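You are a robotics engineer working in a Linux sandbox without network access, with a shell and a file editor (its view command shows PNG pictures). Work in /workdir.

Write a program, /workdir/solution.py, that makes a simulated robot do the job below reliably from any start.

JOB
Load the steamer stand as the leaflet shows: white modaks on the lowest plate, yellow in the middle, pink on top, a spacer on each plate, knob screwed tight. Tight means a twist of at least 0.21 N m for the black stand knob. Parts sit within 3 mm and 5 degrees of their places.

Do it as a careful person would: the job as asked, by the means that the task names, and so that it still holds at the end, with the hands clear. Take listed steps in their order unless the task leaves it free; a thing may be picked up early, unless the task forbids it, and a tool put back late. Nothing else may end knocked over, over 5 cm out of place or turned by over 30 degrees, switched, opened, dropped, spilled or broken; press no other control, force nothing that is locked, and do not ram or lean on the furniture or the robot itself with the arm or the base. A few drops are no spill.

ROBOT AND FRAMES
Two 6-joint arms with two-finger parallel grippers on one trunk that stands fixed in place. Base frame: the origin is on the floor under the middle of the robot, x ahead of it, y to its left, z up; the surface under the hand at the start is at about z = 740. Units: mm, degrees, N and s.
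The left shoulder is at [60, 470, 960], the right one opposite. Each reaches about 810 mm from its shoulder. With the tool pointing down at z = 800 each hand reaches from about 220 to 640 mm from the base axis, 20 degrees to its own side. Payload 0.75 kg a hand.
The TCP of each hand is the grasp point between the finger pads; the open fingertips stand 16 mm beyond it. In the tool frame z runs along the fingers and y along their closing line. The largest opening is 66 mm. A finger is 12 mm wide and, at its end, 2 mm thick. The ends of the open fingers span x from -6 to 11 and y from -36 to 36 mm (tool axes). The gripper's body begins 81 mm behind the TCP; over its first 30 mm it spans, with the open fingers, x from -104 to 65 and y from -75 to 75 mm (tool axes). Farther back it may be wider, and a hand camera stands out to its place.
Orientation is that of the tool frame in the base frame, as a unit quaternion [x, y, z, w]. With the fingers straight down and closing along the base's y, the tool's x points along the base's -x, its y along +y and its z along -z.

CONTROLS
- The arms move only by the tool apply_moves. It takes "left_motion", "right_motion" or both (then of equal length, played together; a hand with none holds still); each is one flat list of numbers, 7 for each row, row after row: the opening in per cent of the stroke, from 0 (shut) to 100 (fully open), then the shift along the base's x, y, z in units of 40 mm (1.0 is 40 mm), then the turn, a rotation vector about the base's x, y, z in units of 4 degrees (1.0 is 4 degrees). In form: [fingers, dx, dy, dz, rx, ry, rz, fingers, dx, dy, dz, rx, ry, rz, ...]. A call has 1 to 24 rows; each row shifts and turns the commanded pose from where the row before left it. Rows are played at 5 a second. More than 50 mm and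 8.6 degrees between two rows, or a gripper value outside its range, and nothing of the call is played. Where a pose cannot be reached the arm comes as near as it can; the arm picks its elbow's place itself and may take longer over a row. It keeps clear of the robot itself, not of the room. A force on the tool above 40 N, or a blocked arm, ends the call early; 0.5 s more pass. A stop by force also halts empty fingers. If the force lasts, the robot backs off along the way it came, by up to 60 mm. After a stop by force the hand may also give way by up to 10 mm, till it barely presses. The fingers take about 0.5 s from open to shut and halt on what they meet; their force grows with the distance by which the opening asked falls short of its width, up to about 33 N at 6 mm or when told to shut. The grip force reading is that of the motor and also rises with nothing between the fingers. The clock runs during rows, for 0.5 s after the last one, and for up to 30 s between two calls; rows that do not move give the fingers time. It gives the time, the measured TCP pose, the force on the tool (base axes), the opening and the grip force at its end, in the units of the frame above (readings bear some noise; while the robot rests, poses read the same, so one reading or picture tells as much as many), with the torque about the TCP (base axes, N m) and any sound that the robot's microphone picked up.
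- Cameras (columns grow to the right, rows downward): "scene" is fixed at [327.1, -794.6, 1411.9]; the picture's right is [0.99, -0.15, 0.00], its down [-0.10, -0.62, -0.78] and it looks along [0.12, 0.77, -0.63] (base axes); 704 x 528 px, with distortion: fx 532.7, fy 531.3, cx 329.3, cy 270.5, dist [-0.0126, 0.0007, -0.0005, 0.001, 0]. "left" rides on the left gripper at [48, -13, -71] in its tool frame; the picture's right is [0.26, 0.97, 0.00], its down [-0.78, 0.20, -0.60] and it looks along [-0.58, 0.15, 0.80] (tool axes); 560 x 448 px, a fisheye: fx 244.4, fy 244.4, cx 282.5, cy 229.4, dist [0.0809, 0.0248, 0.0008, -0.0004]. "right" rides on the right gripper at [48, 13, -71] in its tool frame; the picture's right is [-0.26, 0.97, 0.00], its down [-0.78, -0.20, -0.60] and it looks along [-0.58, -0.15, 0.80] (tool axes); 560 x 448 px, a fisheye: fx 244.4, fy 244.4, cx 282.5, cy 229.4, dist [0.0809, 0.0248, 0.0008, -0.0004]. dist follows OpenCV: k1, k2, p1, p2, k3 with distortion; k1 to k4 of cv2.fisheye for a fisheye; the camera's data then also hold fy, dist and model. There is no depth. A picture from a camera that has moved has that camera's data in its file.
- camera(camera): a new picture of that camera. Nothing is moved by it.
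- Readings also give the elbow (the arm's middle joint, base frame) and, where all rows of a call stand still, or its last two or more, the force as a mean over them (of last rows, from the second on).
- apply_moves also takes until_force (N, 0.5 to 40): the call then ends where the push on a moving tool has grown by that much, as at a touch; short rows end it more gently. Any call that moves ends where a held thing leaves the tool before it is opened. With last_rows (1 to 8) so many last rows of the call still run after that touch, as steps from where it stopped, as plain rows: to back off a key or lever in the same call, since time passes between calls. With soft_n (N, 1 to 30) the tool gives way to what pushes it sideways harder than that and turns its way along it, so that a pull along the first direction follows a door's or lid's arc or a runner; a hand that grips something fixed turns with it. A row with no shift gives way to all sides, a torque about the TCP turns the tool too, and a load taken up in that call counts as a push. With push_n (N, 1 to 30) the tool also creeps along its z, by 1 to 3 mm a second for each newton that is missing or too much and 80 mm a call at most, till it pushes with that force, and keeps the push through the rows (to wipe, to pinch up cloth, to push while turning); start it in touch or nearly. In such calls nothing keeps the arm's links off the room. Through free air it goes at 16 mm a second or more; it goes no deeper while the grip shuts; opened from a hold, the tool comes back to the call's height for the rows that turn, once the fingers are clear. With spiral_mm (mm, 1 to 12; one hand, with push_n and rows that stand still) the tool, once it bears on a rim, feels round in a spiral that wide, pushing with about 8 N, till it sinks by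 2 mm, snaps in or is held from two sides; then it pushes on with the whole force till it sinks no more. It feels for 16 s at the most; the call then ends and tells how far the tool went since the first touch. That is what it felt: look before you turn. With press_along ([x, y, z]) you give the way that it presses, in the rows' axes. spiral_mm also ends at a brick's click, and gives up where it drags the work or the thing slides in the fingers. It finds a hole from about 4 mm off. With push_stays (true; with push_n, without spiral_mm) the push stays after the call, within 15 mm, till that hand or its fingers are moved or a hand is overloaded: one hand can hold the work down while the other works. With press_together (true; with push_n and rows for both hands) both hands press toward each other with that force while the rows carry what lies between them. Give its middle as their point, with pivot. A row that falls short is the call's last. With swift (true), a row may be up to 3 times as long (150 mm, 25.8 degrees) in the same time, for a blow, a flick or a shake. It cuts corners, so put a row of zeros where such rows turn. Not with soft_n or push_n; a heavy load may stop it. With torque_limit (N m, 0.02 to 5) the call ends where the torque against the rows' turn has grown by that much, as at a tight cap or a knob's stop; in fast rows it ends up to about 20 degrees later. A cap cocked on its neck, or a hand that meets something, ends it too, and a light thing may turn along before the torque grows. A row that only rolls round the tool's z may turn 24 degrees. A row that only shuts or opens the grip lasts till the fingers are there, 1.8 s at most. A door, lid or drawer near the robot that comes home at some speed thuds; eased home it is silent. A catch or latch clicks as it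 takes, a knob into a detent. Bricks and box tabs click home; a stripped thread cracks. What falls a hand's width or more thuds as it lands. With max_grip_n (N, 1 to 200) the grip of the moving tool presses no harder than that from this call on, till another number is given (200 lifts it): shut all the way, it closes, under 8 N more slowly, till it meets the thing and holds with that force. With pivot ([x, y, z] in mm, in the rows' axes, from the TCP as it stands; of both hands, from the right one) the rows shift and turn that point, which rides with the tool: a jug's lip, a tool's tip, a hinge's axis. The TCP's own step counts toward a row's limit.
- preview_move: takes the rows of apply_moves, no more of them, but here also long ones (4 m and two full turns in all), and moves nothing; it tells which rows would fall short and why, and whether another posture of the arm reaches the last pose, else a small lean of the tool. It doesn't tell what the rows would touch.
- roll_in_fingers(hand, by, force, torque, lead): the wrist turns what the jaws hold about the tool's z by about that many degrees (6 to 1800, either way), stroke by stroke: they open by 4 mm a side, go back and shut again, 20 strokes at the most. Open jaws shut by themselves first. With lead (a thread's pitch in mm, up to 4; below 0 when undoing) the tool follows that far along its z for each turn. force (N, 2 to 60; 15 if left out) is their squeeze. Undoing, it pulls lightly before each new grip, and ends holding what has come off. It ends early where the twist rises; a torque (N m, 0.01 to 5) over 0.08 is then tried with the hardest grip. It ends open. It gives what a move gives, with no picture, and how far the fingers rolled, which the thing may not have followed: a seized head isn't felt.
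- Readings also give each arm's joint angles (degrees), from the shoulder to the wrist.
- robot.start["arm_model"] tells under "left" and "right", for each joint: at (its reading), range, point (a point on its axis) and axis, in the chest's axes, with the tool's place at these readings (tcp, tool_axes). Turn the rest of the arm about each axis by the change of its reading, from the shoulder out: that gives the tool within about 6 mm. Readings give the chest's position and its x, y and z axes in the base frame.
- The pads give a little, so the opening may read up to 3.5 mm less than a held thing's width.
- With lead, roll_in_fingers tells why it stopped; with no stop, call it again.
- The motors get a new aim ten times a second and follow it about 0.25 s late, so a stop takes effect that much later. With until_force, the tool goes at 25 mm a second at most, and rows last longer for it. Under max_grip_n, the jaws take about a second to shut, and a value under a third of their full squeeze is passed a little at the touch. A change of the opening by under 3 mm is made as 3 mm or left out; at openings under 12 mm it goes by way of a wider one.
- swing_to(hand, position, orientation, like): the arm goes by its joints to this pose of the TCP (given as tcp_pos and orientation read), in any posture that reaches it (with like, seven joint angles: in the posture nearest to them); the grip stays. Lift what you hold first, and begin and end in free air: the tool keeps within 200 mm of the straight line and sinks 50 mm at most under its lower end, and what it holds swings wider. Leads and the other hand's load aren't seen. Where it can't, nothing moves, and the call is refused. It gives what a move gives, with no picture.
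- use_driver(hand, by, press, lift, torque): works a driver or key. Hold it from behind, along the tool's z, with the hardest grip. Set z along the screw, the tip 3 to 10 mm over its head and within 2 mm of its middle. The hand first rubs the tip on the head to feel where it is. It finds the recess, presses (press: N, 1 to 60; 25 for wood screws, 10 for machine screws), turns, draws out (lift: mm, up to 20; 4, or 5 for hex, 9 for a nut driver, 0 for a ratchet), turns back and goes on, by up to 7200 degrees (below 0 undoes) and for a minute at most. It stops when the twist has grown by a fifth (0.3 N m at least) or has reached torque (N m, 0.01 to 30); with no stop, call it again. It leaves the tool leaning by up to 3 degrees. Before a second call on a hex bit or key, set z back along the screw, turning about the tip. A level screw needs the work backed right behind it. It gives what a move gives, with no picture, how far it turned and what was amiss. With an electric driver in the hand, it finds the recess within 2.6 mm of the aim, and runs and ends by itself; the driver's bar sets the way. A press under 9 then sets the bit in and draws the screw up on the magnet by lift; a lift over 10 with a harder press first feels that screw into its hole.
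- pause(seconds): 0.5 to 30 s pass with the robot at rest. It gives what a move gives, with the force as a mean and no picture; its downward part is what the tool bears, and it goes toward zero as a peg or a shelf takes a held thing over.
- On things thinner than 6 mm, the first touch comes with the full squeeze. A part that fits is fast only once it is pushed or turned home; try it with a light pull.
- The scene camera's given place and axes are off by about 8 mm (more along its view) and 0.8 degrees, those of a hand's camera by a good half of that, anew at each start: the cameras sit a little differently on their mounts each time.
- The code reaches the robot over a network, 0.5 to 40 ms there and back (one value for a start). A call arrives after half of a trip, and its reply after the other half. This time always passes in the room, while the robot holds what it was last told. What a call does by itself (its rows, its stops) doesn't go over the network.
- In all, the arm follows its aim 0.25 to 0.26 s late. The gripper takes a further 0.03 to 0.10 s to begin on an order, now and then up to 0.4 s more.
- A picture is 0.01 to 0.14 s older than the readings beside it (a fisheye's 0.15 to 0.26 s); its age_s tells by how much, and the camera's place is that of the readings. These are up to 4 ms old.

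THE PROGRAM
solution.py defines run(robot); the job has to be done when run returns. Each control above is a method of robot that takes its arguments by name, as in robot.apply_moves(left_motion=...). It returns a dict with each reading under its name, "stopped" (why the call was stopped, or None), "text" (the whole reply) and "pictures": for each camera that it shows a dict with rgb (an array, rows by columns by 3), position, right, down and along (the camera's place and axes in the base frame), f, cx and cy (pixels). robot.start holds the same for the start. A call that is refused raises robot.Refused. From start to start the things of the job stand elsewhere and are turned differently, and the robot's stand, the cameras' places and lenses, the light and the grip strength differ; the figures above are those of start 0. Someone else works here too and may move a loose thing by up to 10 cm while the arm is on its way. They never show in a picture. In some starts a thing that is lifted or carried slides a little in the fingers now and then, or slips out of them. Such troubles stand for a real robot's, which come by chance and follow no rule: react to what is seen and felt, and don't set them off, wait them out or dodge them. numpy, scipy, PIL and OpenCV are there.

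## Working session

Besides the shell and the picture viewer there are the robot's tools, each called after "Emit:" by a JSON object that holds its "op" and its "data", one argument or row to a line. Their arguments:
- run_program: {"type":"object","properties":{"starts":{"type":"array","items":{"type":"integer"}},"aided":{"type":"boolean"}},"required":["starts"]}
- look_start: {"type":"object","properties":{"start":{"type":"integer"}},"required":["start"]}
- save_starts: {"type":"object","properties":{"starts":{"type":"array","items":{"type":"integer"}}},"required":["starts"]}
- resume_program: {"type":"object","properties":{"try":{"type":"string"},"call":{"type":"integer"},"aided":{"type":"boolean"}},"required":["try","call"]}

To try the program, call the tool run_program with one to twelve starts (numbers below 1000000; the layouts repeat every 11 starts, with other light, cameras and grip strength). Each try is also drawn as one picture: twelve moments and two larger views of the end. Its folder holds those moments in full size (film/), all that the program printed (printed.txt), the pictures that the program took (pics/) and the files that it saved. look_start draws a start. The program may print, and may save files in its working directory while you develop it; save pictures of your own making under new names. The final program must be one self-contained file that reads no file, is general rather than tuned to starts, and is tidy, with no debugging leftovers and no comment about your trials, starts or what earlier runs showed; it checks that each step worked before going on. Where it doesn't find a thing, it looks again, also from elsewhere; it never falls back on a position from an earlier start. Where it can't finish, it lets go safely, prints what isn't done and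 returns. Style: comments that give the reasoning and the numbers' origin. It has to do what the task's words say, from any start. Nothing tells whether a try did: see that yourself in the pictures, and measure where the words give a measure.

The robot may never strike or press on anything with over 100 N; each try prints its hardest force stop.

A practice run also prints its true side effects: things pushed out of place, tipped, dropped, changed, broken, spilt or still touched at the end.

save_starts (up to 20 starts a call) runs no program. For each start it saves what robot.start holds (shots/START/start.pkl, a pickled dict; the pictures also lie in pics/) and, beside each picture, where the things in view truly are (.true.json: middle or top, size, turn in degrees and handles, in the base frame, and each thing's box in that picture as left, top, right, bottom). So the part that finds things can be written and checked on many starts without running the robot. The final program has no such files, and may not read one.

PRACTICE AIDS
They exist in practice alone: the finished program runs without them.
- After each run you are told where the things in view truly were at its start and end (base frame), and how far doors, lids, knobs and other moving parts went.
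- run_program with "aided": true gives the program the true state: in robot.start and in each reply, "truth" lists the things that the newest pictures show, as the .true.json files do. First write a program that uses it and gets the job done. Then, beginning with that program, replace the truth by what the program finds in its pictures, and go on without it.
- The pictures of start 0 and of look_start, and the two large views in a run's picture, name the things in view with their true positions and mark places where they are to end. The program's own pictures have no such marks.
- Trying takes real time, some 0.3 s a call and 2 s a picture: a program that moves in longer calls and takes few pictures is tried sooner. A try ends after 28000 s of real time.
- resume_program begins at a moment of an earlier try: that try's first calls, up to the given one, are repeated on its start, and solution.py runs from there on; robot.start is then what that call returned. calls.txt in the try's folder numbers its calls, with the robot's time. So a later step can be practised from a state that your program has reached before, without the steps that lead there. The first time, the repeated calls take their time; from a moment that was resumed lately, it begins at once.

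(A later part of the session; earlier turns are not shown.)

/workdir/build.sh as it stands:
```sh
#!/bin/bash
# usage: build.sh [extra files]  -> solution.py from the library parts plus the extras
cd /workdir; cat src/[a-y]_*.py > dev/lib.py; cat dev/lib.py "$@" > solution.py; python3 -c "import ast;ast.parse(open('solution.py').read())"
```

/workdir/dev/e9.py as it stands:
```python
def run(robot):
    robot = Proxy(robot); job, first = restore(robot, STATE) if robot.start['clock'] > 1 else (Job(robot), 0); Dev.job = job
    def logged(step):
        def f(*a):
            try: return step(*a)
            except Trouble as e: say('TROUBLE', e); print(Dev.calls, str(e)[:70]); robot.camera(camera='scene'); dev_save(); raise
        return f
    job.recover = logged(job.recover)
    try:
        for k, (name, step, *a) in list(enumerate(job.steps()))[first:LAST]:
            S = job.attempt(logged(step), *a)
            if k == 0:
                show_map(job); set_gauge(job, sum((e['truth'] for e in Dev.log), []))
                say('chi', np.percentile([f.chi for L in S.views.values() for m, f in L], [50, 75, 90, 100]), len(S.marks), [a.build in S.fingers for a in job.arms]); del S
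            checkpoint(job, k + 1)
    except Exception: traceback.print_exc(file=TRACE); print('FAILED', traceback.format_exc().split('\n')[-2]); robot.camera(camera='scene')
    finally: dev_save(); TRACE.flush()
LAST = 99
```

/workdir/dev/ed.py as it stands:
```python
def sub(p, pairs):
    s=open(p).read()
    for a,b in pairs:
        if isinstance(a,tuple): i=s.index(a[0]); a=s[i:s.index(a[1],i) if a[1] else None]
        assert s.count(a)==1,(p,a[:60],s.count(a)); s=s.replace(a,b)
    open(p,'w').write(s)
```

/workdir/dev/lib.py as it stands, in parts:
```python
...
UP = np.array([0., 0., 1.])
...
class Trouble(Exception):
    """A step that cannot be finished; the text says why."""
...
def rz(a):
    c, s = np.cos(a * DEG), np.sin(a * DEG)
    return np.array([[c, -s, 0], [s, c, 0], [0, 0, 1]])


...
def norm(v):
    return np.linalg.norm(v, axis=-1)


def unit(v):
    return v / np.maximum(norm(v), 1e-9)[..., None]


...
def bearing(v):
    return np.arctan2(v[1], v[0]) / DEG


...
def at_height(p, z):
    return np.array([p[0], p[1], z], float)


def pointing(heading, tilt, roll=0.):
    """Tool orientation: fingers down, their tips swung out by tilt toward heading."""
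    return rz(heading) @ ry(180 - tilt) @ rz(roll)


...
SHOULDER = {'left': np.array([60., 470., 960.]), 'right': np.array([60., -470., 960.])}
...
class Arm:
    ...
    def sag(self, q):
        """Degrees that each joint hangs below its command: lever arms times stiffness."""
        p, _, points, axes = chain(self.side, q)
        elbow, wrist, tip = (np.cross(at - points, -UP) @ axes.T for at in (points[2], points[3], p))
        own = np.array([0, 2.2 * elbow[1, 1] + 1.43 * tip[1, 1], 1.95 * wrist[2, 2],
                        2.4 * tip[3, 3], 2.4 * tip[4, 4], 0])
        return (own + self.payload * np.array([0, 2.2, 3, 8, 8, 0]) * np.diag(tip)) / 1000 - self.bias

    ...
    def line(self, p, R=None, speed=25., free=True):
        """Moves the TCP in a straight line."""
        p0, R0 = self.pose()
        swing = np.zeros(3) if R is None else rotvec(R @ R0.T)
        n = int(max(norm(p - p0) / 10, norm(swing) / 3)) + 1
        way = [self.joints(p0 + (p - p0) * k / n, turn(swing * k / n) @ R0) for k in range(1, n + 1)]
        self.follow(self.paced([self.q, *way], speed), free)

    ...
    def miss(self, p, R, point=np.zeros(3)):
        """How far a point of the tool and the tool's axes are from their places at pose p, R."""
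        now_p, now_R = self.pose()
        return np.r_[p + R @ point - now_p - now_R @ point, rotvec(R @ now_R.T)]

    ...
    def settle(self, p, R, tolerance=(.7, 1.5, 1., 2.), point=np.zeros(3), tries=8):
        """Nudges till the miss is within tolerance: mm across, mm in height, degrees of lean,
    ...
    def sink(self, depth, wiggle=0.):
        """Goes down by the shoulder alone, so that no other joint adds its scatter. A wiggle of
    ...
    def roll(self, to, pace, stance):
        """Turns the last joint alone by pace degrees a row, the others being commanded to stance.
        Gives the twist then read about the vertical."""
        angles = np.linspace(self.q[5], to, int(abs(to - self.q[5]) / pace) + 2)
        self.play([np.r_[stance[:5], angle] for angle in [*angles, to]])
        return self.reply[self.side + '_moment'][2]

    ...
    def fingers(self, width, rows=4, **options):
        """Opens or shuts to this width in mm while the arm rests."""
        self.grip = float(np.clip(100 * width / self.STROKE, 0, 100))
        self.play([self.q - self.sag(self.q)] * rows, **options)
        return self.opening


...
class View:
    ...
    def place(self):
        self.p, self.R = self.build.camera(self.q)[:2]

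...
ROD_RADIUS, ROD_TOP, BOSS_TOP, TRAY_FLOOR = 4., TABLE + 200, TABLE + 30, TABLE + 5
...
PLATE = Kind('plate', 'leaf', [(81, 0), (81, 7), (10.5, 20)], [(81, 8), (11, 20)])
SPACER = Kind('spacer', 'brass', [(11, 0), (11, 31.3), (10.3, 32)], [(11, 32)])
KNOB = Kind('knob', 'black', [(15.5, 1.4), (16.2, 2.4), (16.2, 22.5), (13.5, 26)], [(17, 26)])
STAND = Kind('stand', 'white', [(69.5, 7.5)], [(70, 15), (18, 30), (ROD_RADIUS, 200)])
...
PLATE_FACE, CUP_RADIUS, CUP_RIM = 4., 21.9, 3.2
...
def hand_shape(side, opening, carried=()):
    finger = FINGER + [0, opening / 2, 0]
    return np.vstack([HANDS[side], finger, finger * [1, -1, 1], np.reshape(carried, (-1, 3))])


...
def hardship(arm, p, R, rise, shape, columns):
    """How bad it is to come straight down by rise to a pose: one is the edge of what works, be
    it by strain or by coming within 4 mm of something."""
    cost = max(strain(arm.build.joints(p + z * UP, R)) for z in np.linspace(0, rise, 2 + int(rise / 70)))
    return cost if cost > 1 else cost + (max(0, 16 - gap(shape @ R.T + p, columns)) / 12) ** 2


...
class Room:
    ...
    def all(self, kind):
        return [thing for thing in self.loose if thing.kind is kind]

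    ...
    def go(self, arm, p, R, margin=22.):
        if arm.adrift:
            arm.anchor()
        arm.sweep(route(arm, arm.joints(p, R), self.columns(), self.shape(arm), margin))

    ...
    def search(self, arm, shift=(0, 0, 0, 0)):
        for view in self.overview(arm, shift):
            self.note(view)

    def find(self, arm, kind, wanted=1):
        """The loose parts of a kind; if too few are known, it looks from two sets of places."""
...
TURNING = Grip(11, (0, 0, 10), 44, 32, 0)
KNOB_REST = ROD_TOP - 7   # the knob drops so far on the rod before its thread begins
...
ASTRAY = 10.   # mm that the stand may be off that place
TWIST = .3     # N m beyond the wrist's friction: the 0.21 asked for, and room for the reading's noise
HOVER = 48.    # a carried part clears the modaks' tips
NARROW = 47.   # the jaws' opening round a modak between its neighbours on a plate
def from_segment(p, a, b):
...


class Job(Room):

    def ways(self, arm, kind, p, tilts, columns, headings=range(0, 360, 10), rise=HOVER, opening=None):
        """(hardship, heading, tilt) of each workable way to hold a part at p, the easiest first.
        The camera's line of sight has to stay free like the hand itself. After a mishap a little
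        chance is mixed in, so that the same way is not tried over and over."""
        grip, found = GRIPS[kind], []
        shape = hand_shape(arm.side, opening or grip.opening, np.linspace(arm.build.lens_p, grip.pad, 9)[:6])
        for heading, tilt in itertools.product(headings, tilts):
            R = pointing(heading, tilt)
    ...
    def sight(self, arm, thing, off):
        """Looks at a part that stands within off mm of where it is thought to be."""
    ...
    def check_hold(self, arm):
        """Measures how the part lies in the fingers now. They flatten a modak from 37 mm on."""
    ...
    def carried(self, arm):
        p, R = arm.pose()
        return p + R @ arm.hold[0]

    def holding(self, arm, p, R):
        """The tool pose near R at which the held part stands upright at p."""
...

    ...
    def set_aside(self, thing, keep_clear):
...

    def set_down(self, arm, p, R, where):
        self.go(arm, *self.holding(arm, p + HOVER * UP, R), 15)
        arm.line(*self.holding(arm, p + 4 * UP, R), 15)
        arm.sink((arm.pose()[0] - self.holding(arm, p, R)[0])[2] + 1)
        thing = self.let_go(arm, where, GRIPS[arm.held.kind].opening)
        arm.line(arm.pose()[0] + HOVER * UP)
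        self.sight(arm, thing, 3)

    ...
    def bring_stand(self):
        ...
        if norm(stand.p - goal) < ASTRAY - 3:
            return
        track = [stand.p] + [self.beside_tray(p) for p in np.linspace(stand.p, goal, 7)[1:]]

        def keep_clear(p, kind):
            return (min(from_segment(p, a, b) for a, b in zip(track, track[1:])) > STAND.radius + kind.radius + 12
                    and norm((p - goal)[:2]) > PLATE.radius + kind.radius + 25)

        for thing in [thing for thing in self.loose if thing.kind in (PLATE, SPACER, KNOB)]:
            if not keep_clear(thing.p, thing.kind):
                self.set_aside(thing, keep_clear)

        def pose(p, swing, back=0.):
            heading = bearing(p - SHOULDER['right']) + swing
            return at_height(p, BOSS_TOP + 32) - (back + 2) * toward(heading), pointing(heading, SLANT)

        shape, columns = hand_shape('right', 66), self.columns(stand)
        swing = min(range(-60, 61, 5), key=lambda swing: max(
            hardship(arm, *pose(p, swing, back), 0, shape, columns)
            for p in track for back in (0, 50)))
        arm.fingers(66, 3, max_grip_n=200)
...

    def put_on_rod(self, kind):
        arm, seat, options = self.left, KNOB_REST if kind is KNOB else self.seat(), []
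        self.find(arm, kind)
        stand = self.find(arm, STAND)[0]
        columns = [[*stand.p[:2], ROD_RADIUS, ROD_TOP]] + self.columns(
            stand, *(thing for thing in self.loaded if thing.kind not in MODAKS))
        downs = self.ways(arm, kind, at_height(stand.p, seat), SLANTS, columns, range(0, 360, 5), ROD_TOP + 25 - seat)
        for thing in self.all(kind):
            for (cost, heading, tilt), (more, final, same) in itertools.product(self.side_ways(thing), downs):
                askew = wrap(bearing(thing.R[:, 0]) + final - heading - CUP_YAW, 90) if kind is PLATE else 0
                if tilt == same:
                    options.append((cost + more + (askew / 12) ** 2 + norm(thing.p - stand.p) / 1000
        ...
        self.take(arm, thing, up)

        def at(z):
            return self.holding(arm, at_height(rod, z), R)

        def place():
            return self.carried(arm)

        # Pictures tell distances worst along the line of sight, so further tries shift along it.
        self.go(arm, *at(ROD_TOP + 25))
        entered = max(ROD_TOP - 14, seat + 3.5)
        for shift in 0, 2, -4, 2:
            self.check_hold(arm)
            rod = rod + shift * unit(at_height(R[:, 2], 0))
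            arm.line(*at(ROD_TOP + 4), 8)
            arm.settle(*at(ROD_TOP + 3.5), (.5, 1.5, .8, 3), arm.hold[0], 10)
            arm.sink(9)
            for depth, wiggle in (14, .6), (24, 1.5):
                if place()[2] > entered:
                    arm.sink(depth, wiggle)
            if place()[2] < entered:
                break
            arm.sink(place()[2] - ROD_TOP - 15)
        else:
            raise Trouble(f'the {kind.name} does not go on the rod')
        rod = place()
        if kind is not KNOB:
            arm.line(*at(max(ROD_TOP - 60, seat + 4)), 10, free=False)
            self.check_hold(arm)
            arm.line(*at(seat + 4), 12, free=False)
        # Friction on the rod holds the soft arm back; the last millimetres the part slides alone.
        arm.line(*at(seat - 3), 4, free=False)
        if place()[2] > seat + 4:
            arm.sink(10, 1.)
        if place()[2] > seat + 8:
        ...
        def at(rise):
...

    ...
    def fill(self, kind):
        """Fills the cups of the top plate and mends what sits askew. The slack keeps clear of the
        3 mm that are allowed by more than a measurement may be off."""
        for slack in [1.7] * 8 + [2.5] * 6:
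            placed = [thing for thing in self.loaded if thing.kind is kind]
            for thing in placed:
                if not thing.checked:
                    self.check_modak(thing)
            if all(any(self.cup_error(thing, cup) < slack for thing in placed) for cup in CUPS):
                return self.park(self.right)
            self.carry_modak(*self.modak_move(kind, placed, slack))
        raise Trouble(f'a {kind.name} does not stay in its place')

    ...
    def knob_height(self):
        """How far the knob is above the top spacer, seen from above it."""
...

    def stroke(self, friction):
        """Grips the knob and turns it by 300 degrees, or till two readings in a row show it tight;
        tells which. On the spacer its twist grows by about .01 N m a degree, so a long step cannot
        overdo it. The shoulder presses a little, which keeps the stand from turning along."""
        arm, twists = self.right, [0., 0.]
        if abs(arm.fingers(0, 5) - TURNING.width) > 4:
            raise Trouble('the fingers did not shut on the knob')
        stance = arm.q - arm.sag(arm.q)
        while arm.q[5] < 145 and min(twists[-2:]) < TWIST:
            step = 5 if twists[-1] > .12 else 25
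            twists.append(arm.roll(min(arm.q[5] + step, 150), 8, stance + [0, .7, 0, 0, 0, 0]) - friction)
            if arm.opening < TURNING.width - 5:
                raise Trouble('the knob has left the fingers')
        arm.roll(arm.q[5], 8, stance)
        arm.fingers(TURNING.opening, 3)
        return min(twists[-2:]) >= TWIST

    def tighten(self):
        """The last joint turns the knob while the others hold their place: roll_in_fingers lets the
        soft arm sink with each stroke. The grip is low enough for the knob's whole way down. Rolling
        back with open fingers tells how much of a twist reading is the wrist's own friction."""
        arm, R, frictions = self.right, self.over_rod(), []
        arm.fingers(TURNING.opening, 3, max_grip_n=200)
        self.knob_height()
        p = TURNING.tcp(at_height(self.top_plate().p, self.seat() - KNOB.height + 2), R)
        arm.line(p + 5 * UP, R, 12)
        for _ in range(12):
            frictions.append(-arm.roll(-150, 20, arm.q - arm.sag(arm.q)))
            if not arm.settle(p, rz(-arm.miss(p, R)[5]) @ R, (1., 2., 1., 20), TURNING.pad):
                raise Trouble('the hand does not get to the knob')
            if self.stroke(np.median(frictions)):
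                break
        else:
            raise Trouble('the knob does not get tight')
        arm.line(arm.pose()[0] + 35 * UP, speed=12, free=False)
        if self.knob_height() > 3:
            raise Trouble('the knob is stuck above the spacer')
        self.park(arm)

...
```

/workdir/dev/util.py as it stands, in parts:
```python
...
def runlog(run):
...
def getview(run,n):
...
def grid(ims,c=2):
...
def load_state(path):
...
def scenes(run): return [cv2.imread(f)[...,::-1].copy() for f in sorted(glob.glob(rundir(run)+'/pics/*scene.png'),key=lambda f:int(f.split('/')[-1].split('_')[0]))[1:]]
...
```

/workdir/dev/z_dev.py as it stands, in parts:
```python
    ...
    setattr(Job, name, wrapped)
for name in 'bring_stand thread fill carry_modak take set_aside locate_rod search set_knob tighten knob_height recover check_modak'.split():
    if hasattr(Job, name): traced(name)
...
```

```bash
cd /workdir && cat > /tmp/e.py <<'E'
import sys; sys.path.insert(0,'dev')
from ed import sub
sub('src/c_view.py',[("[(15.5, 1.4), (16.2, 2.4), (16.2, 22.5), (13.5, 26)], [(17, 26)]","[(15.5, .6), (16.2, 1.6), (16.2, 21.8), (13.5, 25.2)], [(17, 26)]")])
sub('src/g_job.py',[
("TWIST = .3     # N m beyond the wrist's friction: the 0.21 asked for, and room for the reading's noise\n",
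 "REACH = 720.   # farther from the left shoulder, the arm is too stretched for a good grip on a hub\n"),
("""class Job(Room):
""",'''def is_tight(twists):
    """Whether readings, less the wrist's friction, prove the 0.21 N m asked for. A single one may be
    0.1 off; a dozen in a row, as when the stand turns along, need less of a margin."""
    return any(len(twists) >= n and min(twists[-n:]) > least for n, least in ((2, .36), (12, .26)))


class Job(Room):
'''),
("""    def set_down(self, arm, p, R, where):""",'''    def clear_way(self, keep_clear, kinds):
        for thing in [thing for thing in self.loose if thing.kind in kinds]:
            if not keep_clear(thing.p, thing.kind):
                self.set_aside(thing, keep_clear)

    def draw_in(self, plate, depth):
        """Draws a far plate within reach, with the shut fingers hooked behind its near rim. Their
        aim lies depth mm under the plate's face, so that the soft arm presses on it."""
        arm, outward = self.left, at_height(plate.p - SHOULDER['left'], 0)
        pull, corner = unit(outward) * (REACH - 35) - outward, np.array([8.6, 0, 16])
        self.clear_way(lambda p, kind: from_segment(p, plate.p, plate.p + pull) > PLATE.radius + kind.radius + 8,
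                       (SPACER, KNOB))

        def tcp(R, z):
            return plate.p + (PLATE.radius - 11) * unit(pull) + (PLATE_FACE + z) * UP - R @ corner

        shape, columns = hand_shape('left', 0), self.columns(plate)
        cost, R = min(((max(hardship(arm, tcp(R, 0) + k * pull, R, HOVER, shape, columns) for k in (0, .5, 1)), R)
                       for R in (pointing(bearing(outward) + swing, tilt)
                                 for swing in (0, -20, 20) for tilt in range(20, 50, 5))), key=lambda way: way[0])
        if cost > 1:
            raise Trouble('the plate is out of reach')
        arm.fingers(66, 3, max_grip_n=200)
        self.go(arm, tcp(R, HOVER), R)
        self.sight(arm, plate, 6)
        arm.fingers(0)
        arm.line(tcp(R, 8), R, 12)
        arm.sink(8 + depth)
        arm.line(tcp(R, -depth) + pull + 8 * unit(pull), R, 6, free=False)
        plate.p = plate.p + pull
        arm.line(tcp(R, HOVER), R, 12, free=False)
        arm.fingers(66)
        self.search(arm)

    def fetch_plate(self):
        """Sees to it that a plate lies within reach."""
        def distance(plate):
            return norm((plate.p - SHOULDER['left'])[:2])

        for depth in 5, 8, 11:
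            plate = min(self.find(self.left, PLATE), key=distance)
            if distance(plate) > REACH:
                self.draw_in(plate, depth)

    def set_down(self, arm, p, R, where):'''),
("""        for thing in [thing for thing in self.loose if thing.kind in (PLATE, SPACER, KNOB)]:
            if not keep_clear(thing.p, thing.kind):
                self.set_aside(thing, keep_clear)

        def pose(p, swing""","""        self.clear_way(keep_clear, (PLATE, SPACER, KNOB))

        def pose(p, swing"""),
("""    def put_on_rod(self, kind):
        arm, seat, options = self.left, KNOB_REST if kind is KNOB else self.seat(), []
        self.find(arm, kind)
""",'''    def enter(self, arm, rod, R):
        """Sets the held part on the rod's tip. Pictures tell distances worst along the line of sight,
        so further tries shift along it. Only what has begun to sink is pushed hard: on the tip's
        flat a part skids off, or tips over in the fingers and so merely seems to sink."""
        entered = KNOB_REST + 4.2 if arm.held.kind is KNOB else ROD_TOP - 14
        self.check_hold(arm)
        for shift in -.5, 1.3, -2.2, 3, -.5, -3.8, 1.3, 4.5:
            aim = at_height(rod, ROD_TOP + 3.5) + shift * unit(at_height(R[:, 2], 0))
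            arm.line(*self.holding(arm, aim + .5 * UP, R), 8)
            arm.settle(*self.holding(arm, aim, R), (.5, 1.5, .8, 3), arm.hold[0], 10)
            arm.sink(9)
            for depth, wiggle, begun in (9, .6, np.inf), (14, .6, ROD_TOP - 4), (24, 1.5, ROD_TOP - 4):
                if entered < self.carried(arm)[2] < begun:
                    arm.sink(depth, wiggle)
            if self.carried(arm)[2] < entered:
                self.check_hold(arm)
                if self.carried(arm)[2] < entered + .5 and norm((self.carried(arm) - rod)[:2]) < 4.5:
                    return
            arm.sink(self.carried(arm)[2] - ROD_TOP - 15)
            self.check_hold(arm)
        raise Trouble(f'the {arm.held.kind.name} does not go on the rod')

    def put_on_rod(self, kind):
        arm, seat, options = self.left, KNOB_REST if kind is KNOB else self.seat(), []
        if kind is PLATE:
            self.fetch_plate()
        self.find(arm, kind)
'''),
(("        # Pictures tell distances worst along the line of sight, so further tries shift along it.\n","        rod = place()\n"),
"""        self.go(arm, *at(ROD_TOP + 25))
        self.enter(arm, rod, R)
"""),
("[1.7] * 8 + [2.5] * 6","[2.] * 8 + [2.5] * 6"),
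(("    def stroke(self, friction):","    def tighten(self):"),'''    def stroke(self, friction):
        """Grips the knob and turns it by 300 degrees, or till it is tight; tells which. On the spacer
        its twist grows by about .01 N m a degree, so a long step from a loose reading cannot overdo
        it. The shoulder presses a little, which keeps the stand from turning along."""
        arm, twists = self.right, []
        if abs(arm.fingers(0, 5) - TURNING.width) > 4:
            raise Trouble('the fingers did not shut on the knob')
        stance = arm.q - arm.sag(arm.q)
        while arm.q[5] < 145 and not is_tight(twists):
            step = 25 if twists and twists[-1] < .12 else 5
            twists.append(arm.roll(min(arm.q[5] + step, 150), 8, stance + [0, .7, 0, 0, 0, 0]) - friction)
            if arm.opening < TURNING.width - 5:
                raise Trouble('the knob has left the fingers')
        arm.roll(arm.q[5], 8, stance)
        arm.fingers(TURNING.opening, 3)
        return is_tight(twists)

'''),
("""            if not arm.settle(p, rz(-arm.miss(p, R)[5]) @ R, (1., 2., 1., 20), TURNING.pad):
""","""            if not any(arm.settle(p, rz(-arm.miss(p, R)[5]) @ R, tolerance, TURNING.pad, 4)
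                       for tolerance in ((1, 2, 1, 20), (2.5, 3, 2, 20))):
"""),
("if self.knob_height() > 3:","if self.knob_height() > 4:"),
])
E
python3 /tmp/e.py && sed -i "s/for name in 'bring_stand thread/for name in 'draw_in enter bring_stand thread/" dev/z_dev.py && ./build.sh dev/z_dev.py runs/027_start17/state_7.py dev/e9.py && python3 -m pyflakes dev/lib.py 2>/dev/null | head; grep -n "CHECKPOINT 7" runs/027_start17/trace.txt; sed -n 465,470p runs/027_start17/calls.txt | cut -c1-120
```

```text
260:[467 996s] CHECKPOINT 7 MB 338 cpu 55
465 990.3 s apply_moves
466 990.7 s camera
467 995.5 s apply_moves
468 995.5 s camera
469 996.9 s apply_moves
470 997.3 s camera
```

```bash
cd /workdir && python3 - <<'E'
import sys; sys.path.insert(0,'dev')
from util import *
job=load_state('runs/027_start17/state_7.py'); arm=job.left; plate=job.all(PLATE)[0]
for P in ([689.7,71.6],[760,40],[800,330],[820,470],[640,-20],[790,60]):
  plate.p=np.array([*P,740.]); outward=at_height(plate.p-SHOULDER['left'],0); pull,corner=unit(outward)*(REACH-35)-outward,np.array([8.6,0,16])
  tcp=lambda R,z: plate.p+(PLATE.radius-11)*unit(pull)+(PLATE_FACE+z)*UP-R@corner
  shape,columns=hand_shape('left',0),job.columns(plate)
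  print(P,int(norm(outward)),[(t,round(max(hardship(arm,tcp(R,0)+k*pull,R,HOVER,shape,columns) for k in (0,.5,1)),2)) for t in range(20,50,5) for R in [pointing(bearing(outward),t)]])
E
```

```text
[689.7, 71.6] 745 [(20, inf), (25, np.float64(1.11)), (30, np.float64(0.27)), (35, np.float64(0.11)), (40, np.float64(0.6)), (45, np.float64(1.59))]
[760, 40] 821 [(20, inf), (25, inf), (30, inf), (35, inf), (40, inf), (45, inf)]
[800, 330] 753 [(20, inf), (25, np.float64(2.03)), (30, np.float64(0.53)), (35, np.float64(0.11)), (40, np.float64(0.53)), (45, np.float64(1.62))]
[820, 470] 760 [(20, inf), (25, inf), (30, np.float64(0.89)), (35, np.float64(0.23)), (40, np.float64(0.53)), (45, np.float64(1.69))]
[640, -20] 759 [(20, inf), (25, inf), (30, np.float64(0.87)), (35, np.float64(0.23)), (40, np.float64(0.53)), (45, np.float64(1.63))]
[790, 60] 837 [(20, inf), (25, inf), (30, inf), (35, inf), (40, inf), (45, inf)]
```

```bash
cd /workdir && ./build.sh dev/z_dev.py dev/e9.py
```

```text
(no output)
```

Emit:
{"op": "run_program", "data": {
  "starts": [17,18,22,24,27,28],
  "aided": true
}}

```text
start 17: the program ran to its end; ended at 1776 s after 887 calls; force stops 0; side effects: none; picture: runs/028_start17/film.png
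truly, at the start (base frame, mm): steamer stand foot middle [646.0, -110.0, 840.0], turned 93.0 degrees; steamer plate middle [388.0, 36.0, 750.0], turned 47.0 degrees; brass spacer middle [370.0, 220.0, 756.0], turned -30.0 degrees; white modak middle [488.0, -421.0, 764.0], turned -12.0 degrees; white modak middle [478.0, -277.0, 764.0], turned -86.0 degrees; white modak middle [694.0, -263.0, 764.0], turned -113.0 degrees; white modak middle [698.0, -335.0, 764.0], turned -76.0 degrees; steamer plate middle [680.0, 85.0, 750.0], turned -70.0 degrees; brass spacer middle [417.0, 232.0, 756.0], turned -122.0 degrees; yellow modak middle [703.0, -406.0, 764.0], turned -39.0 degrees; yellow modak middle [627.0, -339.0, 764.0], turned 173.0 degrees; yellow modak middle [560.0, -416.0, 764.0], turned 99.0 degrees; yellow modak middle [622.0, -268.0, 764.0], turned 136.0 degrees; steamer plate middle [696.0, 284.0, 750.0], turned -54.0 degrees; brass spacer middle [486.0, 381.0, 756.0], turned -152.0 degrees; pink modak middle [550.0, -272.0, 764.0], turned 25.0 degrees
truly, at the end (base frame, mm): steamer stand foot middle [304.0, -14.0, 840.0], turned 121.0 degrees; steamer plate middle [304.0, -14.0, 780.0], turned -32.0 degrees; white modak middle [291.0, 33.0, 794.0], turned 21.0 degrees; white modak middle [255.0, -26.0, 794.0], turned 46.0 degrees; white modak middle [316.0, -62.0, 794.0], turned -8.0 degrees; steamer plate middle [304.0, -13.0, 884.0], turned -123.0 degrees; yellow modak middle [295.0, 37.0, 846.0], turned -58.0 degrees; yellow modak middle [310.0, -63.0, 846.0], turned -174.0 degrees; yellow modak middle [255.0, -22.0, 845.0], turned -74.0 degrees; yellow modak middle [354.0, -7.0, 846.0], turned -86.0 degrees; steamer plate middle [304.0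, -14.0, 832.0], turned -127.0 degrees; brass spacer middle [304.0, -13.0, 910.0], turned 89.0 degrees; pink modak middle [314.0, -61.0, 897.0], turned 53.0 degrees; pink modak middle [292.0, 36.0, 897.0], turned -25.0 degrees; pink modak middle [352.0, -3.0, 897.0], turned -89.0 degrees; pink modak middle [254.0, -24.0, 897.0], turned -43.0 degrees

start 18: the program ran to its end; ended at 520 s after 215 calls; force stops 0; side effects: none; picture: runs/028_start18/film.png
truly, at the start (base frame, mm): steamer stand foot middle [530.0, 35.0, 840.0], turned -88.0 degrees; steamer plate middle [422.0, 212.0, 750.0], turned -93.0 degrees; brass spacer middle [340.0, 478.0, 756.0], turned 19.0 degrees; white modak middle [344.0, -287.0, 764.0], turned -23.0 degrees; white modak middle [362.0, -144.0, 764.0], turned -97.0 degrees; white modak middle [576.0, -172.0, 764.0], turned -124.0 degrees; white modak middle [567.0, -243.0, 764.0], turned -87.0 degrees; steamer plate middle [686.0, 221.0, 750.0], turned -87.0 degrees; brass spacer middle [606.0, 418.0, 756.0], turned -158.0 degrees; yellow modak middle [558.0, -314.0, 764.0], turned -50.0 degrees; yellow modak middle [496.0, -234.0, 764.0], turned 162.0 degrees; yellow modak middle [415.0, -296.0, 764.0], turned 88.0 degrees; yellow modak middle [505.0, -162.0, 764.0], turned 125.0 degrees; steamer plate middle [741.0, 465.0, 750.0], turned 13.0 degrees; brass spacer middle [486.0, 395.0, 756.0], turned -65.0 degrees; pink modak middle [434.0, -153.0, 764.0], turned 14.0 degrees
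truly, at the end (base frame, mm): steamer stand foot middle [591.0, 28.0, 840.0], turned -88.0 degrees; steamer plate middle [422.0, 212.0, 750.0], turned -93.0 degrees; brass spacer middle [340.0, 478.0, 756.0], turned 19.0 degrees; white modak middle [344.0, -287.0, 764.0], turned -23.0 degrees; white modak middle [576.0, -172.0, 764.0], turned -124.0 degrees; white modak middle [567.0, -243.0, 764.0], turned -87.0 degrees; steamer plate middle [686.0, 221.0, 750.0], turned -87.0 degrees; brass spacer middle [606.0, 418.0, 756.0], turned -158.0 degrees; yellow modak middle [558.0, -314.0, 764.0], turned -50.0 degrees; yellow modak middle [496.0, -234.0, 764.0], turned 162.0 degrees; yellow modak middle [415.0, -296.0, 764.0], turned 88.0 degrees; yellow modak middle [505.0, -162.0, 764.0], turned 125.0 degrees; steamer plate middle [741.0, 465.0, 750.0], turned 13.0 degrees; brass spacer middle [486.0, 395.0, 756.0], turned -65.0 degrees; pink modak middle [424.0, -225.0, 764.0], turned 51.0 degrees; pink modak middle [487.0, -305.0, 764.0], turned -161.0 degrees
59 the stand is not where it was
76 the right arm cannot reach [593.  29. 802.]
93 the right arm cannot reach [593.  29. 802.]
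110 the right arm cannot reach [593.  29. 802.]
128 the right arm cannot reach [593.  29. 802.]
145 the right arm cannot reach [593.  29. 802.]
162 the right arm cannot reach [593.  29. 802.]
179 the right arm cannot reach [593.  29. 802.]
196 the right arm cannot reach [593.  29. 802.]
213 the right arm cannot reach [593.  29. 802.]
FAILED <run_path>.Trouble: the right arm cannot reach [593.  29. 802.]

start 22: the program ran to its end; ended at 1498 s after 738 calls; force stops 0; side effects: none; picture: runs/028_start22/film.png
truly, at the start (base frame, mm): steamer stand foot middle [551.0, -63.0, 840.0], turned -96.0 degrees; steamer plate middle [435.0, 147.0, 750.0], turned -78.0 degrees; brass spacer middle [369.0, 281.0, 756.0], turned -13.0 degrees; white modak middle [387.0, -437.0, 764.0], turned 1.0 degrees; white modak middle [345.0, -300.0, 764.0], turned -73.0 degrees; white modak middle [551.0, -236.0, 764.0], turned -100.0 degrees; white modak middle [573.0, -305.0, 764.0], turned -63.0 degrees; steamer plate middle [692.0, 129.0, 750.0], turned -85.0 degrees; brass spacer middle [506.0, 394.0, 756.0], turned 106.0 degrees; yellow modak middle [594.0, -374.0, 764.0], turned -26.0 degrees; yellow modak middle [504.0, -326.0, 764.0], turned -174.0 degrees; yellow modak middle [456.0, -416.0, 764.0], turned 112.0 degrees; yellow modak middle [483.0, -257.0, 764.0], turned 149.0 degrees; steamer plate middle [681.0, 376.0, 750.0], turned 145.0 degrees; brass spacer middle [302.0, 220.0, 756.0], turned 136.0 degrees; pink modak middle [414.0, -278.0, 764.0], turned 38.0 degrees
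truly, at the end (base frame, mm): steamer stand foot middle [316.0, -24.0, 840.0], turned -78.0 degrees; steamer plate middle [316.0, -24.0, 780.0], turned 149.0 degrees; white modak middle [328.0, -71.0, 794.0], turned -89.0 degrees; white modak middle [267.0, -34.0, 794.0], turned 96.0 degrees; steamer plate middle [316.0, -23.0, 884.0], turned -35.0 degrees; brass spacer middle [315.0, -23.0, 910.0], turned 84.0 degrees; yellow modak middle [365.0, -13.0, 846.0], turned 70.0 degrees; yellow modak middle [327.0, -72.0, 846.0], turned -124.0 degrees; yellow modak middle [267.0, -35.0, 846.0], turned -80.0 degrees; steamer plate middle [316.0, -23.0, 832.0], turned 58.0 degrees; pink modak middle [365.0, -14.0, 897.0], turned -166.0 degrees; pink modak middle [324.0, -72.0, 897.0], turned 158.0 degrees; pink modak middle [306.0, 28.0, 897.0], turned 127.0 degrees; pink modak middle [266.0, -31.0, 897.0], turned -37.0 degrees; black stand knob middle [316.0, -24.0, 939.0], turned -130.0 degrees; steel tray with a banana leaf middle [469.0, -337.0, 744.0], turned -73.0 degrees
367 the yellow modak is not where it was

start 24: the program ran to its end; ended at 2024 s after 1029 calls; force stops 0; side effects: none; picture: runs/028_start24/film.png
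truly, at the start (base frame, mm): steamer stand foot middle [448.0, -67.0, 840.0], turned 160.0 degrees; steamer plate middle [458.0, 172.0, 750.0], turned -87.0 degrees; brass spacer middle [407.0, 404.0, 756.0], turned 109.0 degrees; white modak middle [450.0, -427.0, 764.0], turned -18.0 degrees; white modak middle [455.0, -283.0, 764.0], turned -92.0 degrees; white modak middle [671.0, -290.0, 764.0], turned -119.0 degrees; white modak middle [668.0, -362.0, 764.0], turned -82.0 degrees; steamer plate middle [689.0, 114.0, 750.0], turned -75.0 degrees; brass spacer middle [520.0, 390.0, 756.0], turned -3.0 degrees; yellow modak middle [666.0, -434.0, 764.0], turned -45.0 degrees; yellow modak middle [596.0, -360.0, 764.0], turned 167.0 degrees; yellow modak middle [522.0, -429.0, 764.0], turned 93.0 degrees; yellow modak middle [599.0, -288.0, 764.0], turned 130.0 degrees; steamer plate middle [758.0, 330.0, 750.0], turned -79.0 degrees; brass spacer middle [462.0, 327.0, 756.0], turned -130.0 degrees; pink modak middle [527.0, -285.0, 764.0], turned 19.0 degrees
truly, at the end (base frame, mm): steamer stand foot middle [314.0, -20.0, 840.0], turned 173.0 degrees; steamer plate middle [314.0, -21.0, 780.0], turned 155.0 degrees; white modak middle [298.0, 27.0, 794.0], turned 72.0 degrees; white modak middle [268.0, -38.0, 794.0], turned 48.0 degrees; white modak middle [332.0, -69.0, 794.0], turned 30.0 degrees; steamer plate middle [315.0, -20.0, 884.0], turned -122.0 degrees; brass spacer middle [314.0, -21.0, 910.0], turned 5.0 degrees; yellow modak middle [310.0, -70.0, 846.0], turned 10.0 degrees; yellow modak middle [318.0, 30.0, 846.0], turned -165.0 degrees; yellow modak middle [265.0, -17.0, 846.0], turned -87.0 degrees; yellow modak middle [362.0,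 -25.0, 846.0], turned -98.0 degrees; steamer plate middle [314.0, -20.0, 832.0], turned 131.0 degrees; pink modak middle [266.0, -32.0, 897.0], turned 19.0 degrees; pink modak middle [303.0, 27.0, 897.0], turned -69.0 degrees; pink modak middle [326.0, -70.0, 897.0], turned 6.0 degrees; pink modak middle [365.0, -9.0, 897.0], turned 125.0 degrees
291 the left arm cannot reach [346. -44. 975.]
310 the left arm cannot reach [346. -44. 975.]
329 the left arm cannot reach [346. -44. 975.]
348 the left arm cannot reach [346. -44. 975.]
367 the left arm cannot reach [346. -44. 975.]

start 27: the program ran to its end; ended at 2033 s after 1013 calls; force stops 0; side effects: none; picture: runs/028_start27/film.png
truly, at the start (base frame, mm): steamer stand foot middle [453.0, 35.0, 840.0], turned -114.0 degrees; steamer plate middle [513.0, 245.0, 750.0], turned -105.0 degrees; brass spacer middle [528.0, 527.0, 756.0], turned -122.0 degrees; white modak middle [474.0, -321.0, 764.0], turned -23.0 degrees; white modak middle [492.0, -178.0, 764.0], turned -97.0 degrees; white modak middle [706.0, -205.0, 764.0], turned -124.0 degrees; white modak middle [697.0, -277.0, 764.0], turned -87.0 degrees; steamer plate middle [737.0, 226.0, 750.0], turned -72.0 degrees; brass spacer middle [535.0, 377.0, 756.0], turned -67.0 degrees; yellow modak middle [688.0, -348.0, 764.0], turned -50.0 degrees; yellow modak middle [626.0, -268.0, 764.0], turned 162.0 degrees; yellow modak middle [545.0, -330.0, 764.0], turned 88.0 degrees; yellow modak middle [635.0, -196.0, 764.0], turned 125.0 degrees; steamer plate middle [773.0, 467.0, 750.0], turned -37.0 degrees; brass spacer middle [374.0, 381.0, 756.0], turned 3.0 degrees; pink modak middle [564.0, -187.0, 764.0], turned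 14.0 degrees
truly, at the end (base frame, mm): steamer stand foot middle [315.0, -26.0, 840.0], turned -106.0 degrees; steamer plate middle [316.0, -25.0, 780.0], turned 151.0 degrees; white modak middle [269.0, -39.0, 794.0], turned 124.0 degrees; white modak middle [330.0, -74.0, 794.0], turned -52.0 degrees; steamer plate middle [315.0, -25.0, 884.0], turned -124.0 degrees; yellow modak middle [364.0, -16.0, 846.0], turned 70.0 degrees; yellow modak middle [324.0, -75.0, 846.0], turned -128.0 degrees; yellow modak middle [266.0, -36.0, 846.0], turned -147.0 degrees; steamer plate middle [315.0, -26.0, 832.0], turned -123.0 degrees; brass spacer middle [315.0, -26.0, 910.0], turned 69.0 degrees; pink modak middle [305.0, 24.0, 897.0], turned 68.0 degrees; pink modak middle [266.0, -35.0, 897.0], turned 128.0 degrees; pink modak middle [324.0, -74.0, 897.0], turned 152.0 degrees; pink modak middle [363.0, -15.0, 897.0], turned 108.0 degrees; black stand knob middle [315.0, -26.0, 939.0], turned -120.0 degrees; steel tray with a banana leaf middle [590.0, -263.0, 744.0], turned -97.0 degrees
383 the spacer does not go on the rod
566 the plate is not where it was
797 the hand does not get to the knob

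start 28: the program ran to its end; ended at 917 s after 407 calls; force stops 0; side effects: none; picture: runs/028_start28/film.png
truly, at the start (base frame, mm): steamer stand foot middle [646.0, -110.0, 840.0], turned 93.0 degrees; steamer plate middle [388.0, 36.0, 750.0], turned 47.0 degrees; brass spacer middle [370.0, 220.0, 756.0], turned -30.0 degrees; white modak middle [488.0, -421.0, 764.0], turned -12.0 degrees; white modak middle [478.0, -277.0, 764.0], turned -86.0 degrees; white modak middle [694.0, -263.0, 764.0], turned -113.0 degrees; white modak middle [698.0, -335.0, 764.0], turned -76.0 degrees; steamer plate middle [680.0, 85.0, 750.0], turned -70.0 degrees; brass spacer middle [417.0, 232.0, 756.0], turned -122.0 degrees; yellow modak middle [703.0, -406.0, 764.0], turned -39.0 degrees; yellow modak middle [627.0, -339.0, 764.0], turned 173.0 degrees; yellow modak middle [560.0, -416.0, 764.0], turned 99.0 degrees; yellow modak middle [622.0, -268.0, 764.0], turned 136.0 degrees; steamer plate middle [696.0, 284.0, 750.0], turned -54.0 degrees; brass spacer middle [486.0, 381.0, 756.0], turned -152.0 degrees; pink modak middle [550.0, -272.0, 764.0], turned 25.0 degrees
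truly, at the end (base frame, mm): steamer stand foot middle [218.0, -8.0, 840.0], turned 123.0 degrees; steamer plate middle [469.0, 112.0, 750.0], turned 51.0 degrees; brass spacer middle [370.0, 220.0, 756.0], turned -30.0 degrees; white modak middle [488.0, -421.0, 764.0], turned -12.0 degrees; white modak middle [478.0, -277.0, 764.0], turned -86.0 degrees; white modak middle [694.0, -263.0, 764.0], turned -113.0 degrees; white modak middle [698.0, -335.0, 764.0], turned -76.0 degrees; steamer plate middle [680.0, 85.0, 750.0], turned -70.0 degrees; brass spacer middle [417.0, 232.0, 756.0], turned -122.0 degrees; yellow modak middle [703.0, -406.0, 764.0], turned -39.0 degrees; yellow modak middle [627.0, -339.0, 764.0], turned 173.0 degrees; yellow modak middle [560.0, -416.0, 764.0], turned 99.0 degrees; yellow modak middle [622.0, -268.0, 764.0], turned 136.0 degrees; steamer plate middle [696.0, 284.0, 750.0], turned -54.0 degrees; brass spacer middle [486.0, 381.0, 756.0], turned -152.0 degrees; pink modak middle [550.0, -272.0, 764.0], turned 25.0 degrees
96 the rod is not where it was
125 no stand is in sight
160 no stand is in sight
195 no stand is in sight
230 no stand is in sight
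265 no stand is in sight
300 no stand is in sight
335 no stand is in sight
370 no stand is in sight
405 no stand is in sight
FAILED <run_path>.Trouble: no stand is in sight
```

```bash
cd /workdir; awk -F'[][ ]' '$2>=56 && $2<=130' runs/028_start28/trace.txt | cut -c1-190 | grep -v "^\[[0-9]* [0-9]*s\] map" | head -50; python3 - <<'E'
import sys; sys.path.insert(0,'dev')
from util import *
S=scenes('028_start28'); L,_=runlog('028_start28'); ns=[n for n in L if 88<n<112]; print(ns,[L[n][0]['tag'] for n in ns])
grid([cv2.resize(S[0],(560,448))]+[getview('028_start28',n).rgb.clip(0,255).astype(np.uint8) for n in ns[:1]+ns[-4:]],3)
E
```

```text
[58 173s]    sight<take plate [395.5  25.8 739.6] lean 0.2 d [-0.8 -0.1 -0.4 -0.2  0.   0. ] holes 20 | est-true [-1.1 -0.5 -0.4] tilt 0
[61 179s]    settle True 2 [ 0.2  0.   0.2  0.1  0.1 -0.3]
[62 179s]    sight<take plate [395.1  25.8 739.5] lean 0.3 d [-0.4  0.  -0.1 -0.  -0.  -0. ] holes 14 | est-true [-1.5 -0.5 -0.5] tilt 0
[63 181s]    shut 21.6 20.0 q [ -64.   46.   93.   78.   39. -108.]
[65 184s]    check_hold<take plate [393.6  28.2 783.9] lean 0.2 d [ 0.   0.   0.  -0.2 -0.2  0.1] holes 15 hold [15.7  0.  17. ] | est-true [-1.1 -0.1 -0.1] tilt 0
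[68 192s]    sink 5.9 [-1.2  1.4 -4.4] F [0.8, -0.8, -2.9]
[71 196s]    sight<set_down plate [478.  100.2 739.7] lean 0.2 d [ 0.5 -0.3 -0.8 -0.4 -0.7  0.1] holes 20 | est-true [-1.2 -0.5 -0.3] tilt 0
[75 208s]    sight<bring_stand stand [ 650.7 -124.4  741. ] lean 0.1 d [-2.2  0.4  1.  -0.1 -0.1  0.4] seen 0.67 share 0.81 fill 1.00 | est-true [-0.9  0.5  1. ] tilt 0
[78 215s]    shut 7.8 19.9 q [ 22.  58.  59.  64.  33. -87.]
[86 240s] locate_rod h-90 t52
[88 246s]    rod None
[90 248s]    rod None
[92 251s]    rod None
[94 254s]    rod 8.43 at 16
[96 256s]    rod None
[96 256s] TROUBLE the rod is not where it was
[97 256s] recover
[100 266s] search left
[109 286s] thread plate 
[109 286s] bring_stand
[109 286s] search right 
[117 299s] search right 
[125 317s] TROUBLE no stand is in sight
[126 317s] recover
[126 317s] search left
[90, 92, 94, 96, 102, 104, 106, 108, 111] ['locate_rod<put_on_rod', 'locate_rod<put_on_rod', 'locate_rod<put_on_rod', 'locate_rod<put_on_rod', 'overview<search', 'overview<search', 'overview<search', 'overview<search', 'overview<search']
```

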